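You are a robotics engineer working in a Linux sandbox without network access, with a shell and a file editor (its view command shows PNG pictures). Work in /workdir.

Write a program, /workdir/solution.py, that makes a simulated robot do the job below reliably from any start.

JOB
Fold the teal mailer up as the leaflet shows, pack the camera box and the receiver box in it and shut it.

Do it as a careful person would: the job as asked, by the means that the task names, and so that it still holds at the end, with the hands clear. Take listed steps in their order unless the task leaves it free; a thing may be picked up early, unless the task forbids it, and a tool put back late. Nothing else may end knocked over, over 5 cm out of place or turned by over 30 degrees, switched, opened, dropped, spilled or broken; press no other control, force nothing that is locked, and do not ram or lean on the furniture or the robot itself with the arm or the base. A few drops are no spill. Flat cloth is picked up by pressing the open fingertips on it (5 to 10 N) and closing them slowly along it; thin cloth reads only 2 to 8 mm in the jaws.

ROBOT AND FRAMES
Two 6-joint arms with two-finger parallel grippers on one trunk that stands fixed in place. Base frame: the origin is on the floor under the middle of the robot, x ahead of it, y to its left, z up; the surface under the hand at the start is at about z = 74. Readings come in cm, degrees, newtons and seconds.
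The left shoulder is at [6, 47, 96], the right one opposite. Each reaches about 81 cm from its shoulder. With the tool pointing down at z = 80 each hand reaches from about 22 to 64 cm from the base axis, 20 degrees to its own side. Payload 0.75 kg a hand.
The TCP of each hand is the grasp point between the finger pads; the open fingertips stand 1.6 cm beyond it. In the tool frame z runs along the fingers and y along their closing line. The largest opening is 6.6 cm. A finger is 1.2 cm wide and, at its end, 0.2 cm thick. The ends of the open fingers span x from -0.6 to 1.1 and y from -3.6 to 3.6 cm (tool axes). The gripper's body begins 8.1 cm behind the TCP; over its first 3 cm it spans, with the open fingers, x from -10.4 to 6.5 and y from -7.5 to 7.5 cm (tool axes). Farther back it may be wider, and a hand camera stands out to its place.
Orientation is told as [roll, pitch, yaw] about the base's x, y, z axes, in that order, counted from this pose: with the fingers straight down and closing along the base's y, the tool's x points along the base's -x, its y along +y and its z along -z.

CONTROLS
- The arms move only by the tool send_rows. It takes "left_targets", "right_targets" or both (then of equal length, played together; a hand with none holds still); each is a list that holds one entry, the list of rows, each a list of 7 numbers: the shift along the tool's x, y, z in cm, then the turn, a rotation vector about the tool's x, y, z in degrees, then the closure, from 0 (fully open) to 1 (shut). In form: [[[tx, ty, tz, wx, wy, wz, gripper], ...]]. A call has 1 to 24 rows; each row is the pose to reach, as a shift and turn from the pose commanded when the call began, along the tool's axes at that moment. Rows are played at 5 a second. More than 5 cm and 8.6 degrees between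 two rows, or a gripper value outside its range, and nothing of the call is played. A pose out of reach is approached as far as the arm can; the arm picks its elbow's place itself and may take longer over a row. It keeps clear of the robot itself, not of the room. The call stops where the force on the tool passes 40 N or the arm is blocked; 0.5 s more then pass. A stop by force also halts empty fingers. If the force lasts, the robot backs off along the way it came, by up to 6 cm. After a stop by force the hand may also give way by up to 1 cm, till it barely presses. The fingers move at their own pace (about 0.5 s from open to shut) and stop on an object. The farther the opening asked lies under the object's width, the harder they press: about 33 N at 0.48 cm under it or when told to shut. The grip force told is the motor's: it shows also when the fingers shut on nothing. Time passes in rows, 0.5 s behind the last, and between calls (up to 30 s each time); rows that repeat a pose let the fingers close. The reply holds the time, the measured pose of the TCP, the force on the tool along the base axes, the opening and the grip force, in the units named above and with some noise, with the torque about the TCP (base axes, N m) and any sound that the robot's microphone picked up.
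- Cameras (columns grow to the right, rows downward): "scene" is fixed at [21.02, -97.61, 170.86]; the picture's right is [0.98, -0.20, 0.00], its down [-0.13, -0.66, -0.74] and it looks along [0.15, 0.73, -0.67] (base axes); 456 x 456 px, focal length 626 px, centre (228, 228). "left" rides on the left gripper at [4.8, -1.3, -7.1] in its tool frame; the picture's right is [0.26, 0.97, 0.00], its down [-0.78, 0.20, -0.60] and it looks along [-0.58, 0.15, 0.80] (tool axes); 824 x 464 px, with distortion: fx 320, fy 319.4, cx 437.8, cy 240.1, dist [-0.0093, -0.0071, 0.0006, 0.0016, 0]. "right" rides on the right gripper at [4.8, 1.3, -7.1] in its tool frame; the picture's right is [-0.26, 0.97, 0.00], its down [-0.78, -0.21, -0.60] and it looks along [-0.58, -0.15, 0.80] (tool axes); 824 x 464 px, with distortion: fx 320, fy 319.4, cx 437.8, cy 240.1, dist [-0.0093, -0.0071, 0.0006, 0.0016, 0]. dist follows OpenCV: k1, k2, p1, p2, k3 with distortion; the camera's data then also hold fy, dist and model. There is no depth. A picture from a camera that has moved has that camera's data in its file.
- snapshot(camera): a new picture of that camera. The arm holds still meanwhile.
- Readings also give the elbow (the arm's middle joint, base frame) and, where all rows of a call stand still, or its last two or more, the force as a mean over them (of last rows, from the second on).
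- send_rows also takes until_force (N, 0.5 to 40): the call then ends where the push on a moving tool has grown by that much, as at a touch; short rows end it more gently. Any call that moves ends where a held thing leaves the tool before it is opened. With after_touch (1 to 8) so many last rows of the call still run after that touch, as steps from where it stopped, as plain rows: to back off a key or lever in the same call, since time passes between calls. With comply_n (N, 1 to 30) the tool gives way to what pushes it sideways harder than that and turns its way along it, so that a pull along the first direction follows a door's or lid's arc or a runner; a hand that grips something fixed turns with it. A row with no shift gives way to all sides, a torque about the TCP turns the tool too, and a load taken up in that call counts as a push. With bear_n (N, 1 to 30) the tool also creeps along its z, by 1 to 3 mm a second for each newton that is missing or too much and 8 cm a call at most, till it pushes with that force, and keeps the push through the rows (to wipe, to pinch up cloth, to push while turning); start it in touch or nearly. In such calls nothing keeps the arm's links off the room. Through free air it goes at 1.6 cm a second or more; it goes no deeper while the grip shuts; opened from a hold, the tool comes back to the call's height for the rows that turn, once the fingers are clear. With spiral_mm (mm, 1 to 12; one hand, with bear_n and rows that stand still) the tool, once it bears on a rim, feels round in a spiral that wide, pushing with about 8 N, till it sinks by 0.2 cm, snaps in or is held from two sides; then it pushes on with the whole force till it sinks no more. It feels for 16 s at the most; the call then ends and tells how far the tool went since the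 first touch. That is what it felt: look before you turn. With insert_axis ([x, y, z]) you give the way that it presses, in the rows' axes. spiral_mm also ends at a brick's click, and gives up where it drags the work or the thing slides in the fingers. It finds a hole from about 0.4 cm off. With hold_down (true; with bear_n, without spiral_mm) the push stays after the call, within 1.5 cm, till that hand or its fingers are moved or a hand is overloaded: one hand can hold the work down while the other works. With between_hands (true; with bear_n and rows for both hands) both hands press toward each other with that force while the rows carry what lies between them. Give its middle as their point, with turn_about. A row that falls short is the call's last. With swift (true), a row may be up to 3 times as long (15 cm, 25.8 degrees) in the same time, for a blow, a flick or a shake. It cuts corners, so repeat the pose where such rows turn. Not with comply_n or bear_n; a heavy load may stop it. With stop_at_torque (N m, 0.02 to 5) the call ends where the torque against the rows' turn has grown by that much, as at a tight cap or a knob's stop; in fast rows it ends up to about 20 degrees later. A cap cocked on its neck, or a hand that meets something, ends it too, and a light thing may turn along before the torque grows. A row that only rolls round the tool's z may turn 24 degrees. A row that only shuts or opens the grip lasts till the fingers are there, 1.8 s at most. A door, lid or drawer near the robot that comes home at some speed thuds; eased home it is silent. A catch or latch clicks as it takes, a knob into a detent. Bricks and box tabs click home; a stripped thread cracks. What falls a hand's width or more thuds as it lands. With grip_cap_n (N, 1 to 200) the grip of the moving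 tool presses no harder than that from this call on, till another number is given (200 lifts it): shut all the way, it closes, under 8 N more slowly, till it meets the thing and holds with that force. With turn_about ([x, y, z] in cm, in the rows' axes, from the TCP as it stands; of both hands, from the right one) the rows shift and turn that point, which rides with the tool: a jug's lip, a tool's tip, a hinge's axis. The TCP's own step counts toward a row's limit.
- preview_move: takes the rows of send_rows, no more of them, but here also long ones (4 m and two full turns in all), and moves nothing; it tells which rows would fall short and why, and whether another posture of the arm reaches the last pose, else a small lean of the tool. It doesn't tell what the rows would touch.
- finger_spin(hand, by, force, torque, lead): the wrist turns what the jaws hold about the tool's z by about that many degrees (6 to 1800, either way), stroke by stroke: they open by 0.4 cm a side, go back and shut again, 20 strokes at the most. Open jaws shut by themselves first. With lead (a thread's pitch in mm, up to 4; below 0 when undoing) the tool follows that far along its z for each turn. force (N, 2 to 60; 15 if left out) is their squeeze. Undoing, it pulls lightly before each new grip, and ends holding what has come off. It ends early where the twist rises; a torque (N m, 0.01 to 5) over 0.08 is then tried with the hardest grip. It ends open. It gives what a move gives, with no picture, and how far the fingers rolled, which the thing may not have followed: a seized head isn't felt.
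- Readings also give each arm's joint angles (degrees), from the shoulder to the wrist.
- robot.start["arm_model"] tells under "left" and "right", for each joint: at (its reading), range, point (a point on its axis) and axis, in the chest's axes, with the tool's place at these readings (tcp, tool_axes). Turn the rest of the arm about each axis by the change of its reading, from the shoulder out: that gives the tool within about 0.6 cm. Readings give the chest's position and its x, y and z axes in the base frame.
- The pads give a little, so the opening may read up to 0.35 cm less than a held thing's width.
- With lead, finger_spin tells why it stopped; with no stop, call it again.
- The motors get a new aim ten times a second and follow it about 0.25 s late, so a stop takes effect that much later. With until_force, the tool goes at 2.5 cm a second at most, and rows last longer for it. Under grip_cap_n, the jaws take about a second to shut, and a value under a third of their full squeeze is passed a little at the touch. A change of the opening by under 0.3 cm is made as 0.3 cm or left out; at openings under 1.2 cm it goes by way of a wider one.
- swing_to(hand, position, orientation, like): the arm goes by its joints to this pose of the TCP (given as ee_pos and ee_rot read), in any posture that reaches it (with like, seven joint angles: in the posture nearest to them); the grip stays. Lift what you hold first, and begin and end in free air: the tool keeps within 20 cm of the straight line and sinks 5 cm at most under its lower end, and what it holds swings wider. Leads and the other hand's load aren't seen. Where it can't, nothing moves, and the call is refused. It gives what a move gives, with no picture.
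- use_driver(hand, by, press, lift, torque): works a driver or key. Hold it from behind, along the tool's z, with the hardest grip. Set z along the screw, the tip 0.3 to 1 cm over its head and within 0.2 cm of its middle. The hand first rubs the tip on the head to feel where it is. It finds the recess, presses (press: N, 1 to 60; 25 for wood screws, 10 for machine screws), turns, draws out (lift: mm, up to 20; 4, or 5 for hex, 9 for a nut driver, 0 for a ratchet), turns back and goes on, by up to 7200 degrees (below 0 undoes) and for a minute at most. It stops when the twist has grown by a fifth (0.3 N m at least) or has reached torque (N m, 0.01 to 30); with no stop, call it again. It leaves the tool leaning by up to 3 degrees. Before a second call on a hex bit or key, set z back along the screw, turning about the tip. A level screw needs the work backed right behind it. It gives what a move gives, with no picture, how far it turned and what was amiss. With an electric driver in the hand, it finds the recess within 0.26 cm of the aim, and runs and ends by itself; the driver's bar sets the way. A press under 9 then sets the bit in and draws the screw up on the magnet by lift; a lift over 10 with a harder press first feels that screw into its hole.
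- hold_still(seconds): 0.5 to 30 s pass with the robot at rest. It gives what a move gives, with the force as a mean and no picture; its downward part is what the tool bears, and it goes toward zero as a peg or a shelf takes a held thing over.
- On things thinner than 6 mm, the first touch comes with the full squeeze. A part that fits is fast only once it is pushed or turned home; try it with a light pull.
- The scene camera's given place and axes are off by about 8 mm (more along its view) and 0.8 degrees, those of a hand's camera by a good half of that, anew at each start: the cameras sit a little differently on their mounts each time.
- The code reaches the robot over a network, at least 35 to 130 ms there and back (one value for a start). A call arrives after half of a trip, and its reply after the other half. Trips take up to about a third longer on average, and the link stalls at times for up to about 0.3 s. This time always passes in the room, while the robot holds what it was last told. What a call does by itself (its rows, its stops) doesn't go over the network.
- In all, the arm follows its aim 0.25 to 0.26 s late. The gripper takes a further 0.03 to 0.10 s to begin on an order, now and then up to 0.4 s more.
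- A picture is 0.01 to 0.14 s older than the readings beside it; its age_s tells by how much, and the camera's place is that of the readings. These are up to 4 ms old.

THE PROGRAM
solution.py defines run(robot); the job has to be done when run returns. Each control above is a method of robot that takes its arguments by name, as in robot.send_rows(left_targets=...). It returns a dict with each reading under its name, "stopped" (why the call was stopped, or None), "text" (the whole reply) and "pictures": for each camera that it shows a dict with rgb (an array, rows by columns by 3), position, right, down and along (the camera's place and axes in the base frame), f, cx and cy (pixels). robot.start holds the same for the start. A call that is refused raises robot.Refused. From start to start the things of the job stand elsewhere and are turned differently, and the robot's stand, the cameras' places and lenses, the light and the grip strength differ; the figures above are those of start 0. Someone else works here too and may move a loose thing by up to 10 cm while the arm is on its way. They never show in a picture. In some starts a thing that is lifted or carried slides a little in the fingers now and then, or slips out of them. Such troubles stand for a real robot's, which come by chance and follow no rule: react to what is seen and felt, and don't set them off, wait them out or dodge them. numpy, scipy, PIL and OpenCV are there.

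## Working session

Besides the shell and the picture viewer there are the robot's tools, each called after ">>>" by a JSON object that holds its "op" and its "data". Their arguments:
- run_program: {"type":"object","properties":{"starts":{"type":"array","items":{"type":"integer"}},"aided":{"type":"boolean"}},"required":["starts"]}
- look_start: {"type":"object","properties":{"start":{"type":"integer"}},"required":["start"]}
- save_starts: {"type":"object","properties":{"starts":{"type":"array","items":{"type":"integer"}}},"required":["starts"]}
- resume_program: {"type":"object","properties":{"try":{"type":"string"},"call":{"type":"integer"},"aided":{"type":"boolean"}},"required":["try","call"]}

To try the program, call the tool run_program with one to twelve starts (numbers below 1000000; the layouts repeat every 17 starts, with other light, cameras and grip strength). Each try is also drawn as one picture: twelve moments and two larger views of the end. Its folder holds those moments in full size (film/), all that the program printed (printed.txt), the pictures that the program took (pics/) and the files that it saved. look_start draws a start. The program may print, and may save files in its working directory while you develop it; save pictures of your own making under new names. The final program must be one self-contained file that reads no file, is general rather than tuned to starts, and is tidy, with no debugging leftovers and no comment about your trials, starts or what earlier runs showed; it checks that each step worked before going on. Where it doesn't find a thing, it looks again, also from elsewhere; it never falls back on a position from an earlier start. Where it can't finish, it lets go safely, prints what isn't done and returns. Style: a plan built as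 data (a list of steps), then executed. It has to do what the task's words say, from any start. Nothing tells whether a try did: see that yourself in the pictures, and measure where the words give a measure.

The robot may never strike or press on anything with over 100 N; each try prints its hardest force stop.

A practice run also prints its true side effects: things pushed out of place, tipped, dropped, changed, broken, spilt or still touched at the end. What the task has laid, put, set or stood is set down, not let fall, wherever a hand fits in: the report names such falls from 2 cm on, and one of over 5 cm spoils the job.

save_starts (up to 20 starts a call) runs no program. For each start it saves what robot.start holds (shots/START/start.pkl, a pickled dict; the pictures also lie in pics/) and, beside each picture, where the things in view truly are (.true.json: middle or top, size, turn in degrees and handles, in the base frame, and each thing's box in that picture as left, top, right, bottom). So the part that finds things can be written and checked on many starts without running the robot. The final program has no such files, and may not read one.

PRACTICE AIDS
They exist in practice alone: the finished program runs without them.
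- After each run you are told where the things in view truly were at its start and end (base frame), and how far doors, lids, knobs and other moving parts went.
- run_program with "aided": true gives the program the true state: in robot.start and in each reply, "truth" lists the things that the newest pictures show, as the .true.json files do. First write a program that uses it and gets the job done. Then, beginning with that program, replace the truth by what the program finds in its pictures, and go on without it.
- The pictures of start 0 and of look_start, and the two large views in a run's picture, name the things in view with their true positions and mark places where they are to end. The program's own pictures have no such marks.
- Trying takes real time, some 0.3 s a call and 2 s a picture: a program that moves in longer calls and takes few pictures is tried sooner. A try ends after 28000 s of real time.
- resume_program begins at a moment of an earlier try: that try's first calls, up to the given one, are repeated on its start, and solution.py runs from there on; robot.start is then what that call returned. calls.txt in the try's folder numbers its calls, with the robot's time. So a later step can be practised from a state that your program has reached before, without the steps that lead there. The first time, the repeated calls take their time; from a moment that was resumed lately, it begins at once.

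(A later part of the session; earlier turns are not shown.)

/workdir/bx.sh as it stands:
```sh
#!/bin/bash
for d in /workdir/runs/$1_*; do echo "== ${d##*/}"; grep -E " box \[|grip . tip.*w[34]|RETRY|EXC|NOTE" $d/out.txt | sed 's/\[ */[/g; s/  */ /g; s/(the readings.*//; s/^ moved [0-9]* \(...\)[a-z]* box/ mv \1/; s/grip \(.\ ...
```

>>> {"op": "run_program", "data": {"starts": [300,301,304,306,308,311], "aided": true}}

```text
start 300: the program ran to its end; ended at 394 s after 330 calls; force stops 0; side effects: none; picture: runs/123_start300/film.png
truly, at the start (base frame, cm): teal mailer middle [35.5, 3.8, 74.1], turned -59.0 degrees; camera box middle [33.8, 33.1, 75.0], turned -118.0 degrees; teal mailer inside top [35.9, 4.0, 74.3], turned -59.0 degrees; receiver box middle [32.0, -27.2, 74.9], turned -146.0 degrees; teal mailer left back ear middle [37.1, 18.1, 74.1], turned to 0.0 degrees (shut 90.0, open 0.0); teal mailer left lid wing middle [45.1, 21.8, 74.1], turned to 0.0 degrees (shut 90.0, open 0.0); teal mailer left inner wall middle [25.5, 20.4, 74.1], turned to 0.0 degrees (shut 90.0, open 0.0); teal mailer left wall top middle [27.3, 17.5, 74.1], turned to 0.0 degrees (shut 90.0, open 0.0); teal mailer left outer wall middle [29.1, 14.5, 74.1], turned to -0.0 degrees (shut 90.0, open 0.0); teal mailer right front ear middle [34.0, -10.5, 74.1], turned to -0.0 degrees (shut 90.0, open 0.0); teal mailer right outer wall middle [42.0, -6.9, 74.1], turned to -0.0 degrees (shut 90.0, open 0.0); teal mailer back wall middle [43.1, 8.3, 74.1], turned to -0.0 degrees (shut 90.0, open 0.0); teal mailer lid middle [50.5, 12.8, 74.1], turned to -0.0 degrees (shut 90.0, open 0.0); teal mailer right wall top middle [43.8, -9.9, 74.1], turned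 to 0.0 degrees (shut 90.0, open 0.0); teal mailer front wall middle [28.0, -0.7, 74.1], turned to 0.0 degrees (shut 90.0, open 0.0); teal mailer right inner wall middle [45.5, -12.9, 74.1], turned to 0.0 degrees (shut 90.0, open 0.0)
truly, at the end (base frame, cm): teal mailer middle [35.5, 3.8, 74.1], turned -59.0 degrees; teal mailer inside top [35.9, 4.0, 74.3], turned -59.0 degrees; receiver box middle [32.0, -27.2, 74.9], turned -146.0 degrees; teal mailer left inner wall middle [25.5, 20.4, 74.1], turned to 0.0 degrees (shut 90.0, open 0.0); teal mailer left wall top middle [27.3, 17.5, 74.1], turned to 0.0 degrees (shut 90.0, open 0.0); teal mailer left outer wall middle [29.1, 14.5, 74.1], turned to -0.0 degrees (shut 90.0, open 0.0); teal mailer left back ear middle [37.1, 18.1, 74.1], turned to 0.0 degrees (shut 90.0, open 0.0); teal mailer right front ear middle [34.0, -10.5, 74.1], turned to -0.0 degrees (shut 90.0, open 0.0); teal mailer left front ear middle [22.2, 9.2, 74.1], turned to -0.0 degrees (shut 90.0, open 0.0); teal mailer left lid wing middle [45.1, 21.8, 74.1], turned to 0.0 degrees (shut 90.0, open 0.0); teal mailer back wall middle [43.1, 8.3, 74.1], turned to -0.0 degrees (shut 90.0, open 0.0); teal mailer right inner wall middle [45.5, -12.9, 74.1], turned to 0.0 degrees (shut 90.0, open 0.0); teal mailer right wall top middle [43.8, -9.9, 74.1], turned to 0.0 degrees (shut 90.0, open 0.0); teal mailer front wall middle [28.0, -0.7, 74.1], turned to 0.0 degrees (shut 90.0, open 0.0); teal mailer lid middle [50.5, 12.8, 74.1], turned to -0.0 degrees (shut 90.0, open 0.0); teal mailer right outer wall middle [42.0, -6.9, 74.1], turned to -0.0 degrees (shut 90.0, open 0.0)
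truly, parts that move: teal mailer left back ear turns from 90 (shut) to 0 (open) degrees: 0 at the start, 0 to 0 on the way, 0 at the end; teal mailer left lid wing turns from 90 (shut) to 0 (open) degrees: 0 at the start, 0 to 0 on the way, 0 at the end; teal mailer left inner wall turns from 90 (shut) to 0 (open) degrees: 0 at the start, 0 to 0 on the way, 0 at the end; teal mailer left wall top turns from 90 (shut) to 0 (open) degrees: 0 at the start, 0 to 0 on the way, 0 at the end; teal mailer left outer wall turns from 90 (shut) to 0 (open) degrees: -0 at the start, -0 to -0 on the way, -0 at the end; teal mailer right front ear turns from 90 (shut) to 0 (open) degrees: -0 at the start, -0 to -0 on the way, -0 at the end; teal mailer right outer wall turns from 90 (shut) to 0 (open) degrees: -0 at the start, -0 to -0 on the way, -0 at the end; teal mailer back wall turns from 90 (shut) to 0 (open) degrees: -0 at the start, -0 to -0 on the way, -0 at the end

start 301: the program ran to its end; ended at 364 s after 296 calls; force stops 0; side effects: none; picture: runs/123_start301/film.png
truly, at the start (base frame, cm): teal mailer middle [31.2, -6.6, 74.1], turned -70.0 degrees; camera box middle [39.5, 19.8, 75.0], turned 120.0 degrees; teal mailer inside top [31.6, -6.5, 74.3], turned -70.0 degrees; receiver box middle [31.6, -33.2, 74.9], turned 1.0 degrees; teal mailer right inner wall middle [37.8, -24.9, 74.1], turned to 0.0 degrees (shut 90.0, open 0.0); teal mailer right wall top middle [36.6, -21.7, 74.1], turned to 0.0 degrees (shut 90.0, open 0.0); teal mailer right outer wall middle [35.5, -18.4, 74.1], turned to -0.0 degrees (shut 90.0, open 0.0); teal mailer left back ear middle [35.5, 7.1, 74.1], turned to 0.0 degrees (shut 90.0, open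 0.0); teal mailer right back ear middle [43.3, -14.5, 74.1], turned to 0.0 degrees (shut 90.0, open 0.0); teal mailer left outer wall middle [27.0, 5.2, 74.1], turned to -0.0 degrees (shut 90.0, open 0.0); teal mailer right front ear middle [27.0, -20.3, 74.1], turned to -0.0 degrees (shut 90.0, open 0.0); teal mailer left wall top middle [25.9, 8.4, 74.1], turned to 0.0 degrees (shut 90.0, open 0.0); teal mailer left lid wing middle [44.1, 9.2, 74.1], turned to 0.0 degrees (shut 90.0, open 0.0); teal mailer left inner wall middle [24.7, 11.7, 74.1], turned to 0.0 degrees (shut 90.0, open 0.0); teal mailer back wall middle [39.5, -3.6, 74.1], turned to -0.0 degrees (shut 90.0, open 0.0); teal mailer right lid wing middle [51.2, -10.6, 74.1], turned to 0.0 degrees (shut 90.0, open 0.0)
truly, at the end (base frame, cm): teal mailer middle [31.2, -6.6, 74.1], turned -70.0 degrees; camera box middle [36.8, 43.2, 75.0], turned -180.0 degrees; teal mailer inside top [31.6, -6.5, 74.3], turned -70.0 degrees; receiver box middle [31.6, -33.2, 74.9], turned 1.0 degrees; teal mailer right front ear middle [27.0, -20.3, 74.1], turned to -0.0 degrees (shut 90.0, open 0.0); teal mailer right inner wall middle [37.8, -24.9, 74.1], turned to 0.0 degrees (shut 90.0, open 0.0); teal mailer right wall top middle [36.6, -21.7, 74.1], turned to 0.0 degrees (shut 90.0, open 0.0); teal mailer right outer wall middle [35.5, -18.4, 74.1], turned to -0.0 degrees (shut 90.0, open 0.0); teal mailer front wall middle [23.0, -9.6, 74.1], turned to 0.0 degrees (shut 90.0, open 0.0); teal mailer left inner wall middle [24.7, 11.7, 74.1], turned to 0.0 degrees (shut 90.0, open 0.0); teal mailer left wall top middle [25.9, 8.4, 74.1], turned to 0.0 degrees (shut 90.0, open 0.0); teal mailer right back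 ear middle [43.3, -14.5, 74.1], turned to 0.0 degrees (shut 90.0, open 0.0); teal mailer left back ear middle [35.5, 7.1, 74.1], turned to 0.0 degrees (shut 90.0, open 0.0); teal mailer left outer wall middle [27.0, 5.2, 74.1], turned to -0.0 degrees (shut 90.0, open 0.0); teal mailer left lid wing middle [44.1, 9.2, 74.1], turned to 0.0 degrees (shut 90.0, open 0.0); teal mailer left front ear middle [19.2, 1.3, 74.1], turned to -0.0 degrees (shut 90.0, open 0.0)
truly, parts that move: teal mailer right inner wall turns from 90 (shut) to 0 (open) degrees: 0 at the start, 0 to 0 on the way, 0 at the end; teal mailer right wall top turns from 90 (shut) to 0 (open) degrees: 0 at the start, 0 to 0 on the way, 0 at the end; teal mailer right outer wall turns from 90 (shut) to 0 (open) degrees: -0 at the start, -0 to -0 on the way, -0 at the end; teal mailer left back ear turns from 90 (shut) to 0 (open) degrees: 0 at the start, 0 to 0 on the way, 0 at the end; teal mailer right back ear turns from 90 (shut) to 0 (open) degrees: 0 at the start, 0 to 0 on the way, 0 at the end; teal mailer left outer wall turns from 90 (shut) to 0 (open) degrees: -0 at the start, -0 to -0 on the way, -0 at the end; teal mailer right front ear turns from 90 (shut) to 0 (open) degrees: -0 at the start, -0 to -0 on the way, -0 at the end; teal mailer left wall top turns from 90 (shut) to 0 (open) degrees: 0 at the start, 0 to 0 on the way, 0 at the end

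start 304: the program ran to its end; ended at 114 s after 74 calls; force stops 0; side effects: none; picture: runs/123_start304/film.png
truly, at the start (base frame, cm): teal mailer middle [32.2, 5.6, 74.1], turned -97.0 degrees; camera box middle [37.2, 39.4, 75.0], turned -154.0 degrees; teal mailer inside top [32.6, 5.5, 74.3], turned -97.0 degrees; receiver box middle [29.9, -22.4, 74.9], turned -36.0 degrees; teal mailer left outer wall middle [33.7, 18.0, 74.1], turned to -0.0 degrees (shut 90.0, open 0.0); teal mailer left wall top middle [34.1, 21.4, 74.1], turned to 0.0 degrees (shut 90.0, open 0.0); teal mailer left front ear middle [25.0, 18.0, 74.1], turned to -0.0 degrees (shut 90.0, open 0.0); teal mailer left inner wall middle [34.5, 24.9, 74.1], turned to 0.0 degrees (shut 90.0, open 0.0); teal mailer right outer wall middle [30.8, -6.8, 74.1], turned to -0.0 degrees (shut 90.0, open 0.0); teal mailer right wall top middle [30.4, -10.3, 74.1], turned to 0.0 degrees (shut 90.0, open 0.0); teal mailer right front ear middle [22.3, -4.9, 74.1], turned to -0.0 degrees (shut 90.0, open 0.0); teal mailer right inner wall middle [30.0, -13.7, 74.1], turned to 0.0 degrees (shut 90.0, open 0.0); teal mailer left back ear middle [42.2, 16.0, 74.1], turned to 0.0 degrees (shut 90.0, open 0.0); teal mailer front wall middle [23.5, 6.6, 74.1], turned to 0.0 degrees (shut 90.0, open 0.0); teal mailer right back ear middle [39.5, -6.9, 74.1], turned to 0.0 degrees (shut 90.0, open 0.0); teal mailer back wall middle [41.0, 4.6, 74.1], turned to -0.0 degrees (shut 90.0, open 0.0)
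truly, at the end (base frame, cm): teal mailer middle [32.2, 5.6, 74.1], turned -97.0 degrees; camera box middle [37.2, 39.4, 75.0], turned -154.0 degrees; teal mailer inside top [32.6, 5.5, 74.3], turned -97.0 degrees; receiver box middle [34.9, -43.3, 74.9], turned 0.0 degrees; teal mailer left inner wall middle [34.5, 24.9, 74.1], turned to 0.0 degrees (shut 90.0, open 0.0); teal mailer left wall top middle [34.1, 21.4, 74.1], turned to 0.0 degrees (shut 90.0, open 0.0); teal mailer left front ear middle [25.0, 18.0, 74.1], turned to -0.0 degrees (shut 90.0, open 0.0); teal mailer left outer wall middle [33.7, 18.0, 74.1], turned to -0.0 degrees (shut 90.0, open 0.0); teal mailer right inner wall middle [30.0, -13.7, 74.1], turned to 0.0 degrees (shut 90.0, open 0.0); teal mailer right wall top middle [30.4, -10.3, 74.1], turned to 0.0 degrees (shut 90.0, open 0.0); teal mailer left back ear middle [42.2, 16.0, 74.1], turned to 0.0 degrees (shut 90.0, open 0.0); teal mailer right outer wall middle [30.8, -6.8, 74.1], turned to -0.0 degrees (shut 90.0, open 0.0); teal mailer front wall middle [23.5, 6.6, 74.1], turned to 0.0 degrees (shut 90.0, open 0.0); teal mailer right front ear middle [22.3, -4.9, 74.1], turned to -0.0 degrees (shut 90.0, open 0.0)
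truly, parts that move: teal mailer left outer wall turns from 90 (shut) to 0 (open) degrees: -0 at the start, -0 to -0 on the way, -0 at the end; teal mailer left wall top turns from 90 (shut) to 0 (open) degrees: 0 at the start, 0 to 0 on the way, 0 at the end; teal mailer left front ear turns from 90 (shut) to 0 (open) degrees: -0 at the start, -0 to -0 on the way, -0 at the end; teal mailer left inner wall turns from 90 (shut) to 0 (open) degrees: 0 at the start, 0 to 0 on the way, 0 at the end; teal mailer right outer wall turns from 90 (shut) to 0 (open) degrees: -0 at the start, -0 to -0 on the way, -0 at the end; teal mailer right wall top turns from 90 (shut) to 0 (open) degrees: 0 at the start, 0 to 0 on the way, 0 at the end; teal mailer right front ear turns from 90 (shut) to 0 (open) degrees: -0 at the start, -0 to -0 on the way, -0 at the end; teal mailer right inner wall turns from 90 (shut) to 0 (open) degrees: 0 at the start, 0 to 0 on the way, 0 at the end

start 306: the program ran to its end; ended at 141 s after 102 calls; force stops 0; side effects: none; picture: runs/123_start306/film.png
truly, at the start (base frame, cm): teal mailer middle [32.1, -4.8, 74.1], turned -106.0 degrees; camera box middle [30.7, 27.0, 75.0], turned -41.0 degrees; teal mailer inside top [32.5, -5.0, 74.3], turned -106.0 degrees; receiver box middle [35.9, -34.8, 74.9], turned 179.0 degrees; teal mailer left outer wall middle [35.6, 7.2, 74.1], turned to -0.0 degrees (shut 90.0, open 0.0); teal mailer left wall top middle [36.6, 10.5, 74.1], turned to 0.0 degrees (shut 90.0, open 0.0); teal mailer left inner wall middle [37.5, 13.8, 74.1], turned to 0.0 degrees (shut 90.0, open 0.0); teal mailer left front ear middle [27.0, 8.6, 74.1], turned to -0.0 degrees (shut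 90.0, open 0.0); teal mailer left back ear middle [43.7, 3.8, 74.1], turned to 0.0 degrees (shut 90.0, open 0.0); teal mailer front wall middle [23.7, -2.4, 74.1], turned to 0.0 degrees (shut 90.0, open 0.0); teal mailer right back ear middle [37.3, -18.3, 74.1], turned to 0.0 degrees (shut 90.0, open 0.0); teal mailer back wall middle [40.6, -7.3, 74.1], turned to -0.0 degrees (shut 90.0, open 0.0); teal mailer right wall top middle [27.7, -20.2, 74.1], turned to 0.0 degrees (shut 90.0, open 0.0); teal mailer right outer wall middle [28.7, -16.9, 74.1], turned to -0.0 degrees (shut 90.0, open 0.0); teal mailer right inner wall middle [26.7, -23.5, 74.1], turned to 0.0 degrees (shut 90.0, open 0.0); teal mailer right lid wing middle [46.0, -19.8, 74.1], turned to 0.0 degrees (shut 90.0, open 0.0)
truly, at the end (base frame, cm): teal mailer middle [32.1, -4.8, 74.1], turned -106.0 degrees; camera box middle [35.9, 43.0, 75.0], turned 1.0 degrees; teal mailer inside top [32.5, -5.0, 74.3], turned -106.0 degrees; receiver box middle [36.0, -43.2, 74.9], turned 180.0 degrees; teal mailer right inner wall middle [26.7, -23.5, 74.1], turned to 0.0 degrees (shut 90.0, open 0.0); teal mailer right wall top middle [27.7, -20.2, 74.1], turned to 0.0 degrees (shut 90.0, open 0.0); teal mailer right outer wall middle [28.7, -16.9, 74.1], turned to -0.0 degrees (shut 90.0, open 0.0); teal mailer right back ear middle [37.3, -18.3, 74.1], turned to 0.0 degrees (shut 90.0, open 0.0); teal mailer right front ear middle [20.6, -13.5, 74.1], turned to -0.0 degrees (shut 90.0, open 0.0); teal mailer left inner wall middle [37.5, 13.8, 74.1], turned to 0.0 degrees (shut 90.0, open 0.0); teal mailer right lid wing middle [46.0, -19.8, 74.1], turned to 0.0 degrees (shut 90.0, open 0.0);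 teal mailer left front ear middle [27.0, 8.6, 74.1], turned to -0.0 degrees (shut 90.0, open 0.0); teal mailer left wall top middle [36.6, 10.5, 74.1], turned to 0.0 degrees (shut 90.0, open 0.0); teal mailer left outer wall middle [35.6, 7.2, 74.1], turned to -0.0 degrees (shut 90.0, open 0.0)
truly, parts that move: teal mailer left outer wall turns from 90 (shut) to 0 (open) degrees: -0 at the start, -0 to -0 on the way, -0 at the end; teal mailer left wall top turns from 90 (shut) to 0 (open) degrees: 0 at the start, 0 to 0 on the way, 0 at the end; teal mailer left inner wall turns from 90 (shut) to 0 (open) degrees: 0 at the start, 0 to 0 on the way, 0 at the end; teal mailer left front ear turns from 90 (shut) to 0 (open) degrees: -0 at the start, -0 to -0 on the way, -0 at the end; teal mailer left back ear turns from 90 (shut) to 0 (open) degrees: 0 at the start, 0 to 0 on the way, 0 at the end; teal mailer front wall turns from 90 (shut) to 0 (open) degrees: 0 at the start, 0 to 0 on the way, 0 at the end; teal mailer right back ear turns from 90 (shut) to 0 (open) degrees: 0 at the start, 0 to 0 on the way, 0 at the end; teal mailer back wall turns from 90 (shut) to 0 (open) degrees: -0 at the start, -0 to -0 on the way, -0 at the end

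start 308: the program ran to its end; ended at 452 s after 336 calls; force stops 0; side effects: none; picture: runs/123_start308/film.png
truly, at the start (base frame, cm): teal mailer middle [29.5, -1.4, 74.1], turned -60.0 degrees; camera box middle [29.9, 28.6, 75.0], turned 31.0 degrees; teal mailer inside top [29.9, -1.2, 74.3], turned -60.0 degrees; receiver box middle [27.3, -28.2, 74.9], turned 94.0 degrees; teal mailer right inner wall middle [39.1, -18.3, 74.1], turned to 0.0 degrees (shut 90.0, open 0.0); teal mailer right wall top middle [37.4, -15.3, 74.1], turned to 0.0 degrees (shut 90.0, open 0.0); teal mailer right outer wall middle [35.7, -12.3, 74.1], turned to -0.0 degrees (shut 90.0, open 0.0); teal mailer left back ear middle [31.3, 12.8, 74.1], turned to 0.0 degrees (shut 90.0, open 0.0); teal mailer right front ear middle [27.7, -15.7, 74.1], turned to -0.0 degrees (shut 90.0, open 0.0); teal mailer left lid wing middle [39.5, 16.4, 74.1], turned to 0.0 degrees (shut 90.0, open 0.0); teal mailer right back ear middle [42.7, -7.1, 74.1], turned to 0.0 degrees (shut 90.0, open 0.0); teal mailer left outer wall middle [23.3, 9.4, 74.1], turned to -0.0 degrees (shut 90.0, open 0.0); teal mailer left wall top middle [21.6, 12.4, 74.1], turned to 0.0 degrees (shut 90.0, open 0.0); teal mailer back wall middle [37.2, 2.9, 74.1], turned to -0.0 degrees (shut 90.0, open 0.0); teal mailer left inner wall middle [19.9, 15.4, 74.1], turned to 0.0 degrees (shut 90.0, open 0.0); teal mailer lid middle [44.7, 7.2, 74.1], turned to -0.0 degrees (shut 90.0, open 0.0)
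truly, at the end (base frame, cm): teal mailer middle [29.5, -1.4, 74.1], turned -60.0 degrees; camera box middle [35.4, 43.2, 75.0], turned -1.0 degrees; teal mailer inside top [29.9, -1.2, 74.3], turned -60.0 degrees; receiver box middle [27.3, -28.2, 74.9], turned 94.0 degrees; teal mailer right front ear middle [27.7, -15.7, 74.1], turned to -0.0 degrees (shut 90.0, open 0.0); teal mailer right inner wall middle [39.1, -18.3, 74.1], turned to 0.0 degrees (shut 90.0, open 0.0); teal mailer right wall top middle [37.4, -15.3, 74.1], turned to 0.0 degrees (shut 90.0, open 0.0); teal mailer right outer wall middle [35.7, -12.3, 74.1], turned to -0.0 degrees (shut 90.0, open 0.0); teal mailer left back ear middle [31.3, 12.8, 74.1], turned to 0.0 degrees (shut 90.0, open 0.0); teal mailer left inner wall middle [19.9, 15.4, 74.1], turned to 0.0 degrees (shut 90.0, open 0.0); teal mailer left wall top middle [21.6, 12.4, 74.1], turned to 0.0 degrees (shut 90.0, open 0.0); teal mailer left lid wing middle [39.5, 16.4, 74.1], turned to 0.0 degrees (shut 90.0, open 0.0); teal mailer left outer wall middle [23.3, 9.4, 74.1], turned to -0.0 degrees (shut 90.0, open 0.0); teal mailer front wall middle [21.9, -5.8, 74.1], turned to 0.0 degrees (shut 90.0, open 0.0); teal mailer back wall middle [37.2, 2.9, 74.1], turned to -0.0 degrees (shut 90.0, open 0.0); teal mailer left front ear middle [16.3, 4.2, 74.1], turned to -0.0 degrees (shut 90.0, open 0.0)
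truly, parts that move: teal mailer right inner wall turns from 90 (shut) to 0 (open) degrees: 0 at the start, 0 to 0 on the way, 0 at the end; teal mailer right wall top turns from 90 (shut) to 0 (open) degrees: 0 at the start, 0 to 0 on the way, 0 at the end; teal mailer right outer wall turns from 90 (shut) to 0 (open) degrees: -0 at the start, -0 to -0 on the way, -0 at the end; teal mailer left back ear turns from 90 (shut) to 0 (open) degrees: 0 at the start, 0 to 0 on the way, 0 at the end; teal mailer right front ear turns from 90 (shut) to 0 (open) degrees: -0 at the start, -0 to -0 on the way, -0 at the end; teal mailer left lid wing turns from 90 (shut) to 0 (open) degrees: 0 at the start, 0 to 0 on the way, 0 at the end; teal mailer right back ear turns from 90 (shut) to 0 (open) degrees: 0 at the start, 0 to 0 on the way, 0 at the end; teal mailer left outer wall turns from 90 (shut) to 0 (open) degrees: -0 at the start, -0 to -0 on the way, -0 at the end

start 311: the program ran to its end; ended at 114 s after 72 calls; force stops 0; side effects: none; picture: runs/123_start311/film.png
truly, at the start (base frame, cm): teal mailer middle [34.5, -10.3, 74.1], turned -119.0 degrees; camera box middle [30.0, 31.8, 75.0], turned -13.0 degrees; teal mailer inside top [34.9, -10.5, 74.3], turned -119.0 degrees; receiver box middle [31.3, -40.9, 74.9], turned 28.0 degrees; teal mailer right back ear middle [36.6, -24.5, 74.1], turned to 0.0 degrees (shut 90.0, open 0.0); teal mailer right lid wing middle [44.8, -27.9, 74.1], turned to 0.0 degrees (shut 90.0, open 0.0); teal mailer right wall top middle [26.8, -24.3, 74.1], turned to 0.0 degrees (shut 90.0, open 0.0); teal mailer right outer wall middle [28.5, -21.3, 74.1], turned to -0.0 degrees (shut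 90.0, open 0.0); teal mailer right inner wall middle [25.2, -27.3, 74.1], turned to 0.0 degrees (shut 90.0, open 0.0); teal mailer back wall middle [42.3, -14.5, 74.1], turned to -0.0 degrees (shut 90.0, open 0.0); teal mailer lid middle [49.8, -18.7, 74.1], turned to -0.0 degrees (shut 90.0, open 0.0); teal mailer tuck flap middle [57.1, -22.7, 74.1], turned to -0.0 degrees (shut 90.0, open 0.0); teal mailer right front ear middle [21.4, -16.2, 74.1], turned to -0.0 degrees (shut 90.0, open 0.0); teal mailer left front ear middle [32.5, 4.0, 74.1], turned to -0.0 degrees (shut 90.0, open 0.0); teal mailer front wall middle [26.9, -6.1, 74.1], turned to 0.0 degrees (shut 90.0, open 0.0); teal mailer left outer wall middle [40.6, 0.7, 74.1], turned to -0.0 degrees (shut 90.0, open 0.0)
truly, at the end (base frame, cm): teal mailer middle [34.5, -10.3, 74.1], turned -119.0 degrees; camera box middle [35.5, 43.4, 75.0], turned 0.0 degrees; teal mailer inside top [34.9, -10.5, 74.3], turned -119.0 degrees; receiver box middle [31.3, -40.9, 74.9], turned 28.0 degrees; teal mailer right inner wall middle [25.2, -27.3, 74.1], turned to 0.0 degrees (shut 90.0, open 0.0); teal mailer right wall top middle [26.8, -24.3, 74.1], turned to 0.0 degrees (shut 90.0, open 0.0); teal mailer right outer wall middle [28.5, -21.3, 74.1], turned to -0.0 degrees (shut 90.0, open 0.0); teal mailer right back ear middle [36.6, -24.5, 74.1], turned to 0.0 degrees (shut 90.0, open 0.0); teal mailer right front ear middle [21.4, -16.2, 74.1], turned to -0.0 degrees (shut 90.0, open 0.0); teal mailer right lid wing middle [44.8, -27.9, 74.1], turned to 0.0 degrees (shut 90.0, open 0.0); teal mailer back wall middle [42.3, -14.5, 74.1], turned to -0.0 degrees (shut 90.0, open 0.0); teal mailer lid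 middle [49.8, -18.7, 74.1], turned to -0.0 degrees (shut 90.0, open 0.0); teal mailer front wall middle [26.9, -6.1, 74.1], turned to 0.0 degrees (shut 90.0, open 0.0)
truly, parts that move: teal mailer right back ear turns from 90 (shut) to 0 (open) degrees: 0 at the start, 0 to 0 on the way, 0 at the end; teal mailer right lid wing turns from 90 (shut) to 0 (open) degrees: 0 at the start, 0 to 0 on the way, 0 at the end; teal mailer right wall top turns from 90 (shut) to 0 (open) degrees: 0 at the start, 0 to 0 on the way, 0 at the end; teal mailer right outer wall turns from 90 (shut) to 0 (open) degrees: -0 at the start, -0 to -0 on the way, -0 at the end; teal mailer right inner wall turns from 90 (shut) to 0 (open) degrees: 0 at the start, 0 to 0 on the way, 0 at the end; teal mailer back wall turns from 90 (shut) to 0 (open) degrees: -0 at the start, -0 to -0 on the way, -0 at the end; teal mailer lid turns from 90 (shut) to 0 (open) degrees: -0 at the start, -0 to -0 on the way, -0 at the end; teal mailer tuck flap turns from 90 (shut) to 0 (open) degrees: -0 at the start, -0 to -0 on the way, -0 at the end
```

```bash
cd /workdir && ./bx.sh 123
```

```text
== 123_start300
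47 box [32.8 32.8 64. ] 0.55 |53 box [32.9 33. 64. ] 0.81 |58 box [33. 33.2 64. ] 0.60 |60 grip l e[-0. -0. -0.] F[-3 3 4] w4.52/21 | mv cam [33.7, 33.2, 76.9] -117.0 0| mv cam [36.7, 43.1, 77.1] 179.0 0| mv cam [36.8, 43.1, 75.0] 179.0 0|67 box [35.8 43. 0. ] 0.81 |71 box [31.1 -27.2 32. ] 0.83 |76 box [31. -27.3 32. ] 0.75 |82 box [31.1 -27.2 32. ] 0.38 |86 box [31. -27.3 32. ] 0.82 |93 box [31. -27.3 32. ] 0.77 |98 box [31.1 -27.2 32. ] 0.46 |102 box [31.1 -27.2 32. ] 0.83 |108 box [31. -27.3 32. ] 0.77 |114 box [31.1 -27.2 32. ] 0.38 |118 box [31.1 -27.2 32. ] 0.83 |123 box [31. -27.3 32. ] 0.78 |129 box [31.1 -27.2 32. ] 0.46 |133 box [31.1 -27.2 32. ] 0.81 |138 box [31. -27.3 32. ] 0.75 |143 box [31.3 -27.1 32. ] 0.28 |147 box [31.1 -27.2 32. ] 0.83 |RETRY Trouble at 'set the receiver box aside': a box does not stay where it was seen.|160 box [31.1 -27.2 32. ] 0.83 |167 box [31. -27.3 32. ] 0.69 |173 box [31.1 -27.2 32. ] 0.33 |177 box [31.1 -27.2 32. ] 0.85 |181 box [31. -27.3 32. ] 0.78 |185 box [31.1 -27.2 32. ] 0.44 |189 box [31.1 -27.2 32. ] 0.81 |195 box [31. -27.3 32. ] 0.75 |201 box [31.1 -27.2 32. ] 0.40 |205 box [31.1 -27.2 32. ] 0.83 |210 box [31.1 -27.2 32. ] 0.77 |216 box [31.3 -27.1 32. ] 0.25 |220 box [31.1 -27.2 32. ] 0.82 |226 box [31.1 -27.2 32. ] 0.74 |232 box [31.3 -27.1 32. ] 0.29 |236 box [31.1 -27.2 32. ] 0.84 |RETRY Trouble at 'set the receiver box aside': a box does not stay where it was seen.|249 box [31.1 -27.2 32. ] 0.83 |254 box [31. -27.3 32. ] 0.74 |259 box [31.1 -27.2 32. ] 0.42 |263 box [31.1 -27.2 32. ] 0.81 |268 box [31. -27.3 32. ] 0.74 |274 box [31.1 -27.2 32. ] 0.36 |278 box [31.1 -27.2 32. ] 0.83 |283 box [31. -27.3 32. ] 0.78 |288 box [31.1 -27.2 32. ] 0.28 |292 box [31.1 -27.2 32. ] 0.81 |299 box [31. -27.3 32. ] 0.75 |305 box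 [31.1 -27.2 32. ] 0.41 |309 box [31.1 -27.2 32. ] 0.83 |315 box [31. -27.3 32. ] 0.74 |320 box [31.1 -27.2 32. ] 0.47 |324 box [31.1 -27.2 32. ] 0.84 |RETRY Trouble at 'set the receiver box aside': a box does not stay where it was seen.|EXC gave up|
== 123_start301
47 box [15.8 35.9 92. ] 0.19 |50 box [38.6 19.8 120. ] 0.62 |55 box [38.6 19.8 120. ] 0.85 |60 box [38.6 19.8 120. ] 0.71 |62 grip l e[0. 0. -0.] F[-2 2 5] w4.47/32 | mv cam [39.3, 20.0, 76.7] 120.0 1| mv cam [36.9, 43.1, 76.9] 180.0 0| mv cam [36.8, 43.2, 75.0] -180.0 0|69 box [35.8 43.2 0. ] 0.84 |73 box [31. -33.2 0. ] 0.73 |78 box [31. -33. 0.] 0.72 |82 box [38.4 -33.5 92. ] 0.15 |86 box [31. -33. 0.] 0.75 |92 box [31. -33. 0.] 0.71 |95 box [38.4 -33.5 92. ] 0.15 |99 box [31. -33. 0.] 0.78 |104 box [31. -33. 0.] 0.66 |107 box [38.4 -33.5 92. ] 0.15 |111 box [31. -33. 0.] 0.76 |117 box [31. -33. 0.] 0.68 |120 box [31.6 -33. 0. ] 0.17 |124 box [31. -33. 0.] 0.75 |129 box [31. -33. 0.] 0.75 |132 box [38.4 -33.5 92. ] 0.16 |136 box [31. -33. 0.] 0.78 |RETRY Trouble at 'set the receiver box aside': a box does not stay where it was seen.|149 box [31. -33. 0.] 0.75 |154 box [31. -33. 0.] 0.66 |157 box [38.4 -33.5 92. ] 0.16 |161 box [31. -33. 0.] 0.75 |166 box [31. -33. 0.] 0.74 |169 box [31.6 -33. 0. ] 0.21 |173 box [31. -33. 0.] 0.77 |179 box [31. -33. 0.] 0.74 |182 box [31.6 -33. 0. ] 0.20 |186 box [31. -33. 0.] 0.74 |193 box [31. -33. 0.] 0.73 |196 box [38.4 -33.7 92. ] 0.16 |200 box [31. -33. 0.] 0.75 |207 box [31. -33. 0.] 0.74 |210 box [38.4 -33.5 92. ] 0.15 |214 box [31. -33. 0.] 0.79 |RETRY Trouble at 'set the receiver box aside': a box does not stay where it was seen.|227 box [31. -33. 0.] 0.74 |232 box [31. -33. 0.] 0.69 |235 box [38.6 -33.5 92. ] 0.16 |239 box [31. -33.2 0. ] 0.74 |245 box [31. -33.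 0.] 0.69 |249 box [38.4 -33.5 92. ] 0.16 |253 box [31. -33. 0.] 0.78 |259 box [31. -33. 0.] 0.73 |262 box [38.4 -33.5 92. ] 0.15 |266 box [31. -33. 0.] 0.74 |271 box [31. -33. 0.] 0.68 |274 box [38.4 -33.7 92. ] 0.16 |278 box [31. -33. 0.] 0.78 |283 box [31. -33. 0.] 0.72 |286 box [38.6 -33.5 92. ] 0.15 |290 box [31. -33. 0.] 0.77 |RETRY Trouble at 'set the receiver box aside': a box does not stay where it was seen.|EXC gave up|
== 123_start304
47 box [37.6 39.5 28. ] 0.66 |51 box [20.5 -26.3 92. ] 0.51 |54 box [30.5 -22.3 144. ] 0.84 |60 box [30.5 -22.3 144. ] 0.80 |64 box [30.6 -22.4 144. ] 0.55 |66 grip r e[0.2 -0.1 -0. ] F[-1 1 1] w4.03/29 | mv rec [30.0, -22.3, 76.9] -36.0 0| mv rec [34.9, -43.2, 77.0] 0.0 0| mv rec [34.9, -43.3, 75.0] 0.0 0|73 box [35.4 -43.2 0. ] 0.77 |
== 123_start306
47 box [30.7 27.2 136. ] 0.62 |52 box [30.8 27.1 140. ] 0.77 | mv cam [37.9, 25.0, 75.0] -40.0 0|58 box [38.4 24.9 140. ] 0.60 |64 box [38.4 24.9 140. ] 0.83 |68 box [38.4 24.9 140. ] 0.79 |70 grip l e[-0.2 0.1 0. ] F[4 -1 7] w4.51/19 | mv cam [38.1, 25.1, 76.7] -40.0 1| mv cam [36.0, 43.0, 77.0] 1.0 0| mv cam [35.9, 43.0, 75.0] 1.0 0|77 box [36. 43.2 0. ] 0.78 |81 box [35.6 -34.6 0. ] 0.80 |87 box [35.6 -34.6 0. ] 0.67 |92 box [35.6 -34.6 0. ] 0.60 |94 grip r e[0.1 -0.1 0. ] F[1 -2 3] w4.07/15 | mv rec [35.9, -34.8, 77.0] 179.0 0| mv rec [36.1, -43.1, 77.0] 179.0 0| mv rec [36.0, -43.2, 74.9] 180.0 0|101 box [35.8 -43.2 0. ] 0.67 |
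== 123_start308
47 box [30.1 28.5 28. ] 0.57 |52 box [30.2 28.4 32. ] 0.75 |58 box [30.2 28.4 32. ] 0.73 |60 grip l e[-0.1 0. 0. ] F[0 -1 2] w4.50/32 | mv cam [29.8, 28.7, 77.0] 30.0 0| mv cam [35.4, 43.1, 77.0] -1.0 0| mv cam [35.4, 43.2, 75.0] -1.0 0|67 box [36. 43. 0.] 0.79 |71 box [27.1 -28.5 92. ] 0.79 |78 box [27.1 -28.3 92. ] 0.78 |83 box [27.2 -29.3 92. ] 0.31 |87 box [27.1 -28.5 92. ] 0.80 |93 box [27.1 -28.3 92. ] 0.76 |98 box [27.2 -29.3 92. ] 0.32 |102 box [27.1 -28.5 92. ] 0.76 |109 box [27.1 -28.3 92. ] 0.78 |115 box [27.2 -29.3 92. ] 0.29 |119 box [27.1 -28.5 92. ] 0.79 |126 box [27.1 -28.3 92. ] 0.77 |132 box [27.2 -29.3 92. ] 0.29 |136 box [27.1 -28.5 92. ] 0.80 |143 box [27.1 -28.3 92. ] 0.77 |149 box [27.2 -29.3 92. ] 0.29 |153 box [27.1 -28.5 92. ] 0.79 |RETRY Trouble at 'set the receiver box aside': a box does not stay where it was seen.|166 box [27.1 -28.5 92. ] 0.79 |173 box [27.1 -28.3 92. ] 0.76 |179 box [27.1 -28.7 92. ] 0.40 |183 box [27.1 -28.5 92. ] 0.80 |190 box [27.1 -28.3 92. ] 0.77 |195 box [27.2 -29.3 92. ] 0.32 |199 box [27.1 -28.5 92. ] 0.80 |205 box [27.1 -28.3 92. ] 0.78 |210 box [27.2 -29.1 92. ] 0.33 |214 box [27.1 -28.5 92. ] 0.79 |218 box [27.1 -28.3 92. ] 0.74 |222 box [27.1 -28.7 92. ] 0.34 |226 box [27.1 -28.5 92. ] 0.76 |230 box [27.1 -28.3 92. ] 0.76 |236 box [27.2 -29.3 92. ] 0.32 |240 box [27.1 -28.5 92. ] 0.80 |RETRY Trouble at 'set the receiver box aside': a box does not stay where it was seen.|253 box [27.1 -28.5 92. ] 0.80 |259 box [27.1 -28.3 92. ] 0.76 |264 box [27.2 -29.1 92. ] 0.33 |268 box [27.1 -28.5 92. ] 0.80 |275 box [27.1 -28.3 92. ] 0.76 |278 box [27.2 -29.3 92. ] 0.31 |282 box [27.1 -28.5 92. ] 0.80 |287 box [27.1 -28.3 92. ] 0.76 |293 box [27.2 -29.3 92. ] 0.29 |297 box [27.1 -28.5 92. ] 0.76 |304 box [27.1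 -28.3 92. ] 0.76 |309 box [27.2 -29.1 92. ] 0.34 |313 box [27.1 -28.5 92. ] 0.80 |320 box [27.1 -28.3 92. ] 0.76 |326 box [27.1 -28.7 92. ] 0.32 |330 box [27.1 -28.5 92. ] 0.78 |RETRY Trouble at 'set the receiver box aside': a box does not stay where it was seen.|EXC gave up|
== 123_start311
47 box [30.4 31.5 164. ] 0.64 |54 box [30.6 31.5 168. ] 0.80 |58 box [30.6 31.5 168. ] 0.76 |60 grip l e[0. 0.1 -0. ] F[0 0 6] w4.49/29 | mv cam [30.0, 32.0, 76.9] -12.0 0| mv cam [35.3, 43.4, 77.0] 0.0 0| mv cam [35.5, 43.4, 75.0] 0.0 0|67 box [36. 43.2 0. ] 0.79 |71 box [31.4 -41.2 28. ] 0.78 |
```

```bash
cd /workdir && ls && cat src/f_pack.py
```

```text
__pycache__
build.py
bx.sh
cl.py
dev.py
dev_solution.py
ed.py
fake.py
final.py
harness.py
inj_solution.py
inject.py
lg.py
lib.py
lint.py
mont.py
o.sh
old
opt.py
packed.py
pic.py
pics
runs
shots
sim.py
sm.sh
solution.py
src
st3.py
start0
t1.py
t10.py
t11.py
t12.py
t13.py
t14.py
t15.py
t16.py
t17.py
t18.py
t19.py
t2.py
t20.py
t21.py
t22.py
t23.py
t24.py
t25.py
t3.py
t30.py
t31.py
t32.py
t33.py
t34.py
t35.py
t4.py
t40.py
t41.py
t42.py
t43.py
t5.py
t6.py
t7.py
t8.py
t9.py
tl.py
vis.py
work.py


# ------------------------------------------------------------------------------------ packing

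# A box to pack: the hand on its side, its length, width and height, how far to that side it goes,
# the share of its print that must be seen, and the print on its top as rectangles
# (x0, x1, y0, y1, brightness against the table, yellowness).
Box = namedtuple("Box", "side size berth sure print")
BOXES = {
    "camera box": Box(LEFT, (5.8, 4.6, 2.0), 2.8, 0.36, [
        (-2.9, 2.9, -2.3, 0.92, 1.0, 0.9), (-2.9, 2.9, 0.92, 2.3, 0.42, 0), (-2.6, 1.1, 1.35, 2.0, 0.75, 0),
        (-2.6, 2.4, -0.25, 0.25, 0.8, 0.75)]),
    "receiver box": Box(RIGHT, (7.2, 4.2, 1.9), 3.0, 0.5, [
        (-3.6, 3.6, -2.1, 0.84, 1.35, 0), (-3.6, 3.6, 0.84, 2.1, 0.42, 0), (-3.2, 1.4, 1.15, 1.75, 0.85, 0),
        (-3.2, 3.0, -0.45, 0.45, 0.9, 0), (-3.2, 2.0, -1.5, -1.1, 1.15, 0)]),
}

# Places (x, y, yaw) on the left, mirrored for the right: where a hand looks for its box from, and where it parks it.
SEEK = [(21, 31, 0), (27, 21, -40), (27, 44, 40), (36, 34, 0)]
PARKING = (36, 43, 0)
IN_TRAY = tool(0, 12, 180)


def find_box(view, box, centre, radius, cell=0.2):
    """The place (x, y, yaw) within `radius` of `centre` where the view best shows the box's top,
    and the share of its print that is seen there."""
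    def details(image):
        return cv2.GaussianBlur(image, (0, 0), 0.15 / cell) - cv2.GaussianBlur(image, (0, 0), 1.0 / cell)

    def square(half):
        span = np.arange(-int(half / cell), int(half / cell) + 1) * cell
        return np.stack(np.meshgrid(span, span, [0], indexing="ij"), -1)[:, :, 0]

    x, y, _ = np.moveaxis(square(8), -1, 0)
    pattern = np.zeros((*x.shape, 2), np.float32)
    for x0, x1, y0, y1, brightness, yellowness in box.print:
        pattern[(x0 < x) & (x < x1) & (y0 < y) & (y < y1)] = np.log(brightness), yellowness
    pattern = details(pattern)[np.abs(x[:, 0]) < box.size[0] / 2 + 0.5][:, np.abs(y[0]) < box.size[1] / 2 + 0.5]
    marks = np.dstack([np.log(view.light + 5), view.yellow])
    grid, best = square(radius + 6), (-np.inf, None)
    for yaw in range(0, 180, 4):
        points = grid @ rz(yaw).T + vec(*centre[:2], TABLE + box.size[2])
        seen = details(sample(marks, view.project(points)))
        for turned in (pattern, pattern[::-1, ::-1]):
            scores = 1 - cv2.matchTemplate(seen, turned, cv2.TM_SQDIFF) / (pattern ** 2).sum()
            places = points[len(pattern) // 2:, pattern.shape[1] // 2:][:len(scores), :scores.shape[1]]
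            scores[np.linalg.norm(places[..., :2] - centre[:2], axis=2) > radius] = -1
            if scores.max() > best[0]:
                best = scores.max(), vec(*places[np.unravel_index(scores.argmax(), scores.shape)][:2], yaw)
    return best[1], best[0]


def area_in_tray(view, box, mailer, cell=0.25):
    """How many square centimetres of the box's own colour the view shows within the tray."""
    grid = np.stack(np.meshgrid(np.arange(-5, 5, cell), np.arange(-8, 8, cell), [CARD + box.size[2]]), -1)[:, :, 0]
    pixels = view.project(mailer.to_base(grid))
    light, tint, yellow = (sample(image, pixels) for image in (view.light, view.tint, view.yellow))
    return ((light > 60) & (tint < 0.15 * light) & ((yellow > 0.35) == (box.print[0][5] > 0))).sum() * cell ** 2


def box_grip(place, height, opening=None, push=0):
    """A grip across a box at (x, y, yaw), with the bulk of the hand away from the robot.
    Close to the robot's body the hand also tilts sideways, and `height` is that of its lower finger."""
    yaw = wrap(place[2], 180)
    tilt = sin(yaw) * np.clip(5 * (27.5 - place[0]), 0, 15)
    point = *place[:2], TABLE + height + abs(sin(tilt)) * (opening or OPEN) / 2
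    return goal(point, rz(yaw) @ rx(tilt) @ tool(180, 12, 180), opening, push=-push * EZ)


class Packer(Folder):
    """Moves the boxes."""

    def __init__(self, robot):
        super().__init__(robot)
        self.carried = set()

    def hover(self, box, place, height):
        arm, over = self.arms[box.side], box_grip(place, height)
        self.body.sweep({arm: arm.solve(over.point - over.axes @ TIP, over.axes)}, OPEN)

    def see_box(self, box, centre, radius):
        """The box's place as its hand's camera shows it, or None, and the share of its print that is seen."""
        self.robot.hold_still(seconds=0.5)
        place, share = find_box(self.hand_view(box.side), box, centre, radius)
        self.note("box %s %.2f" % (place.round(1), share))
        return place if share > box.sure else None, share

    def find(self, box):
        """Look for the box from one spot after another until it shows plainly, or else take the best sight of it."""
        mirror, sights = vec(1, box.side, box.side), []
        for spot in SEEK:
            self.hover(box, mirror * spot, 22)
            sights.append(self.see_box(box, mirror * (35, 30, 0), 26))
            if sights[-1][1] > 1.25 * box.sure:
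                break
        place, _ = max(sights, key=lambda sight: sight[1])
        if place is None:
            raise Trouble("a box is not in sight")
        return place

    def check_hold(self, box):
        if abs(self.arms[box.side].width - box.size[1]) > 0.45:
            raise Trouble("a box is not in the jaws")

    def close_in(self, box, place):
        """Lower the open hand over the box in stages, looking at each whether it still lies where it was seen."""
        arm = self.arms[box.side]
        for _ in range(5):
            self.hover(box, place, 9)
            for height, leeway in ((9, 1.5), (3, 0.8)):
                self.body.move({arm: [box_grip(place, height)]}, dwell=1)
                self.body.settle(arm)
                seen, _ = self.see_box(box, place, 11)
                if seen is None or np.hypot(*(seen - place)[:2]) > leeway:
                    break
                place = vec(*seen[:2], seen[2] if height > 3 else place[2])
            else:
                return place
            self.body.move({arm: [box_grip(place, 9)]})
            place = self.find(box) if seen is None else seen
        raise Trouble("a box does not stay where it was seen")

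    def pick(self, box, place):
        """Grip the box and lift it."""
        arm, place = self.arms[box.side], self.close_in(box, place)
        self.body.move({arm: [box_grip(place, 0.45)]}, step=0.5, until_force=20)
        self.body.move({arm: [box_grip(place, 0.45, box.size[1] - 0.6)]}, dwell=4)
        self.note("grip", box.side)
        self.check_hold(box)
        self.body.move({arm: [box_grip(place, 2.5)]})

    def park(self, name):
        """Set a box down out of the way of the folding, unless it lies there already."""
        box = BOXES[name]
        arm, place = self.arms[box.side], self.find(box)
        if box.side * place[1] < PARKING[1] - 5:
            self.pick(box, place)
            place = vec(1, box.side, 1) * PARKING
            self.body.move({arm: [box_grip(place, 2.5)]}, dwell=1)
            self.check_hold(box)
            self.body.move({arm: [box_grip(place, 0.45, push=2)]}, step=0.7, dwell=1)
            self.body.move({arm: [box_grip(place, 0.45, OPEN)]}, dwell=3)
            self.body.move({arm: [box_grip(place, 9)]})
            if self.see_box(box, place, 11)[0] is None:
                raise Trouble("the %s is not seen where it was set down" % name)
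        self.rest(box.side)

    def lies_in_tray(self, box):
        """Look into the tray for the box."""
        self.approach({box.side: goal((-1.5, box.berth, 12), IN_TRAY, OPEN)}, above=0)
        self.robot.hold_still(seconds=0.5)
        area = area_in_tray(self.hand_view(box.side), box, self.mailer)
        self.note("area %.1f" % area)
        self.go(box.side, goal((-4, 22, 13), IN_TRAY))
        return area > 8

    def pack(self, name):
        """Carry a box over the side wall and set it down on the tray's floor."""
        box = BOXES[name]
        side, arm = box.side, self.arms[box.side]

        def berth(x, height, opening=None, push=0):
            return goal((x, box.berth, height), IN_TRAY, opening, push=-push * EZ)

        if name in self.carried and self.lies_in_tray(box):
            return self.rest(side)
        self.pick(box, self.find(box))
        self.carried.add(name)
        self.rise(side, by=(0, 0, 3))
        self.approach({side: goal((-2, 26, 5), IN_TRAY)}, above=0.5)
        self.go(side, goal((-1, 18, 5), IN_TRAY), goal((-1, 14, 9), IN_TRAY), berth(-1, 9), berth(0.2, 7.5), dwell=1)
        self.body.settle(arm)
        self.check_hold(box)
        self.go(side, berth(0.2, 2), berth(0.2, 0.75, push=2), step=0.7, dwell=1)
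        self.note("down", side)
        self.go(side, berth(0.2, 0.75, box.size[1] + 0.8), dwell=3)
        self.go(side, berth(0, 4), berth(-1.5, 10))
        if not self.lies_in_tray(box):
            raise Trouble("the %s is not seen in the tray" % name)
        self.rest(side)
```

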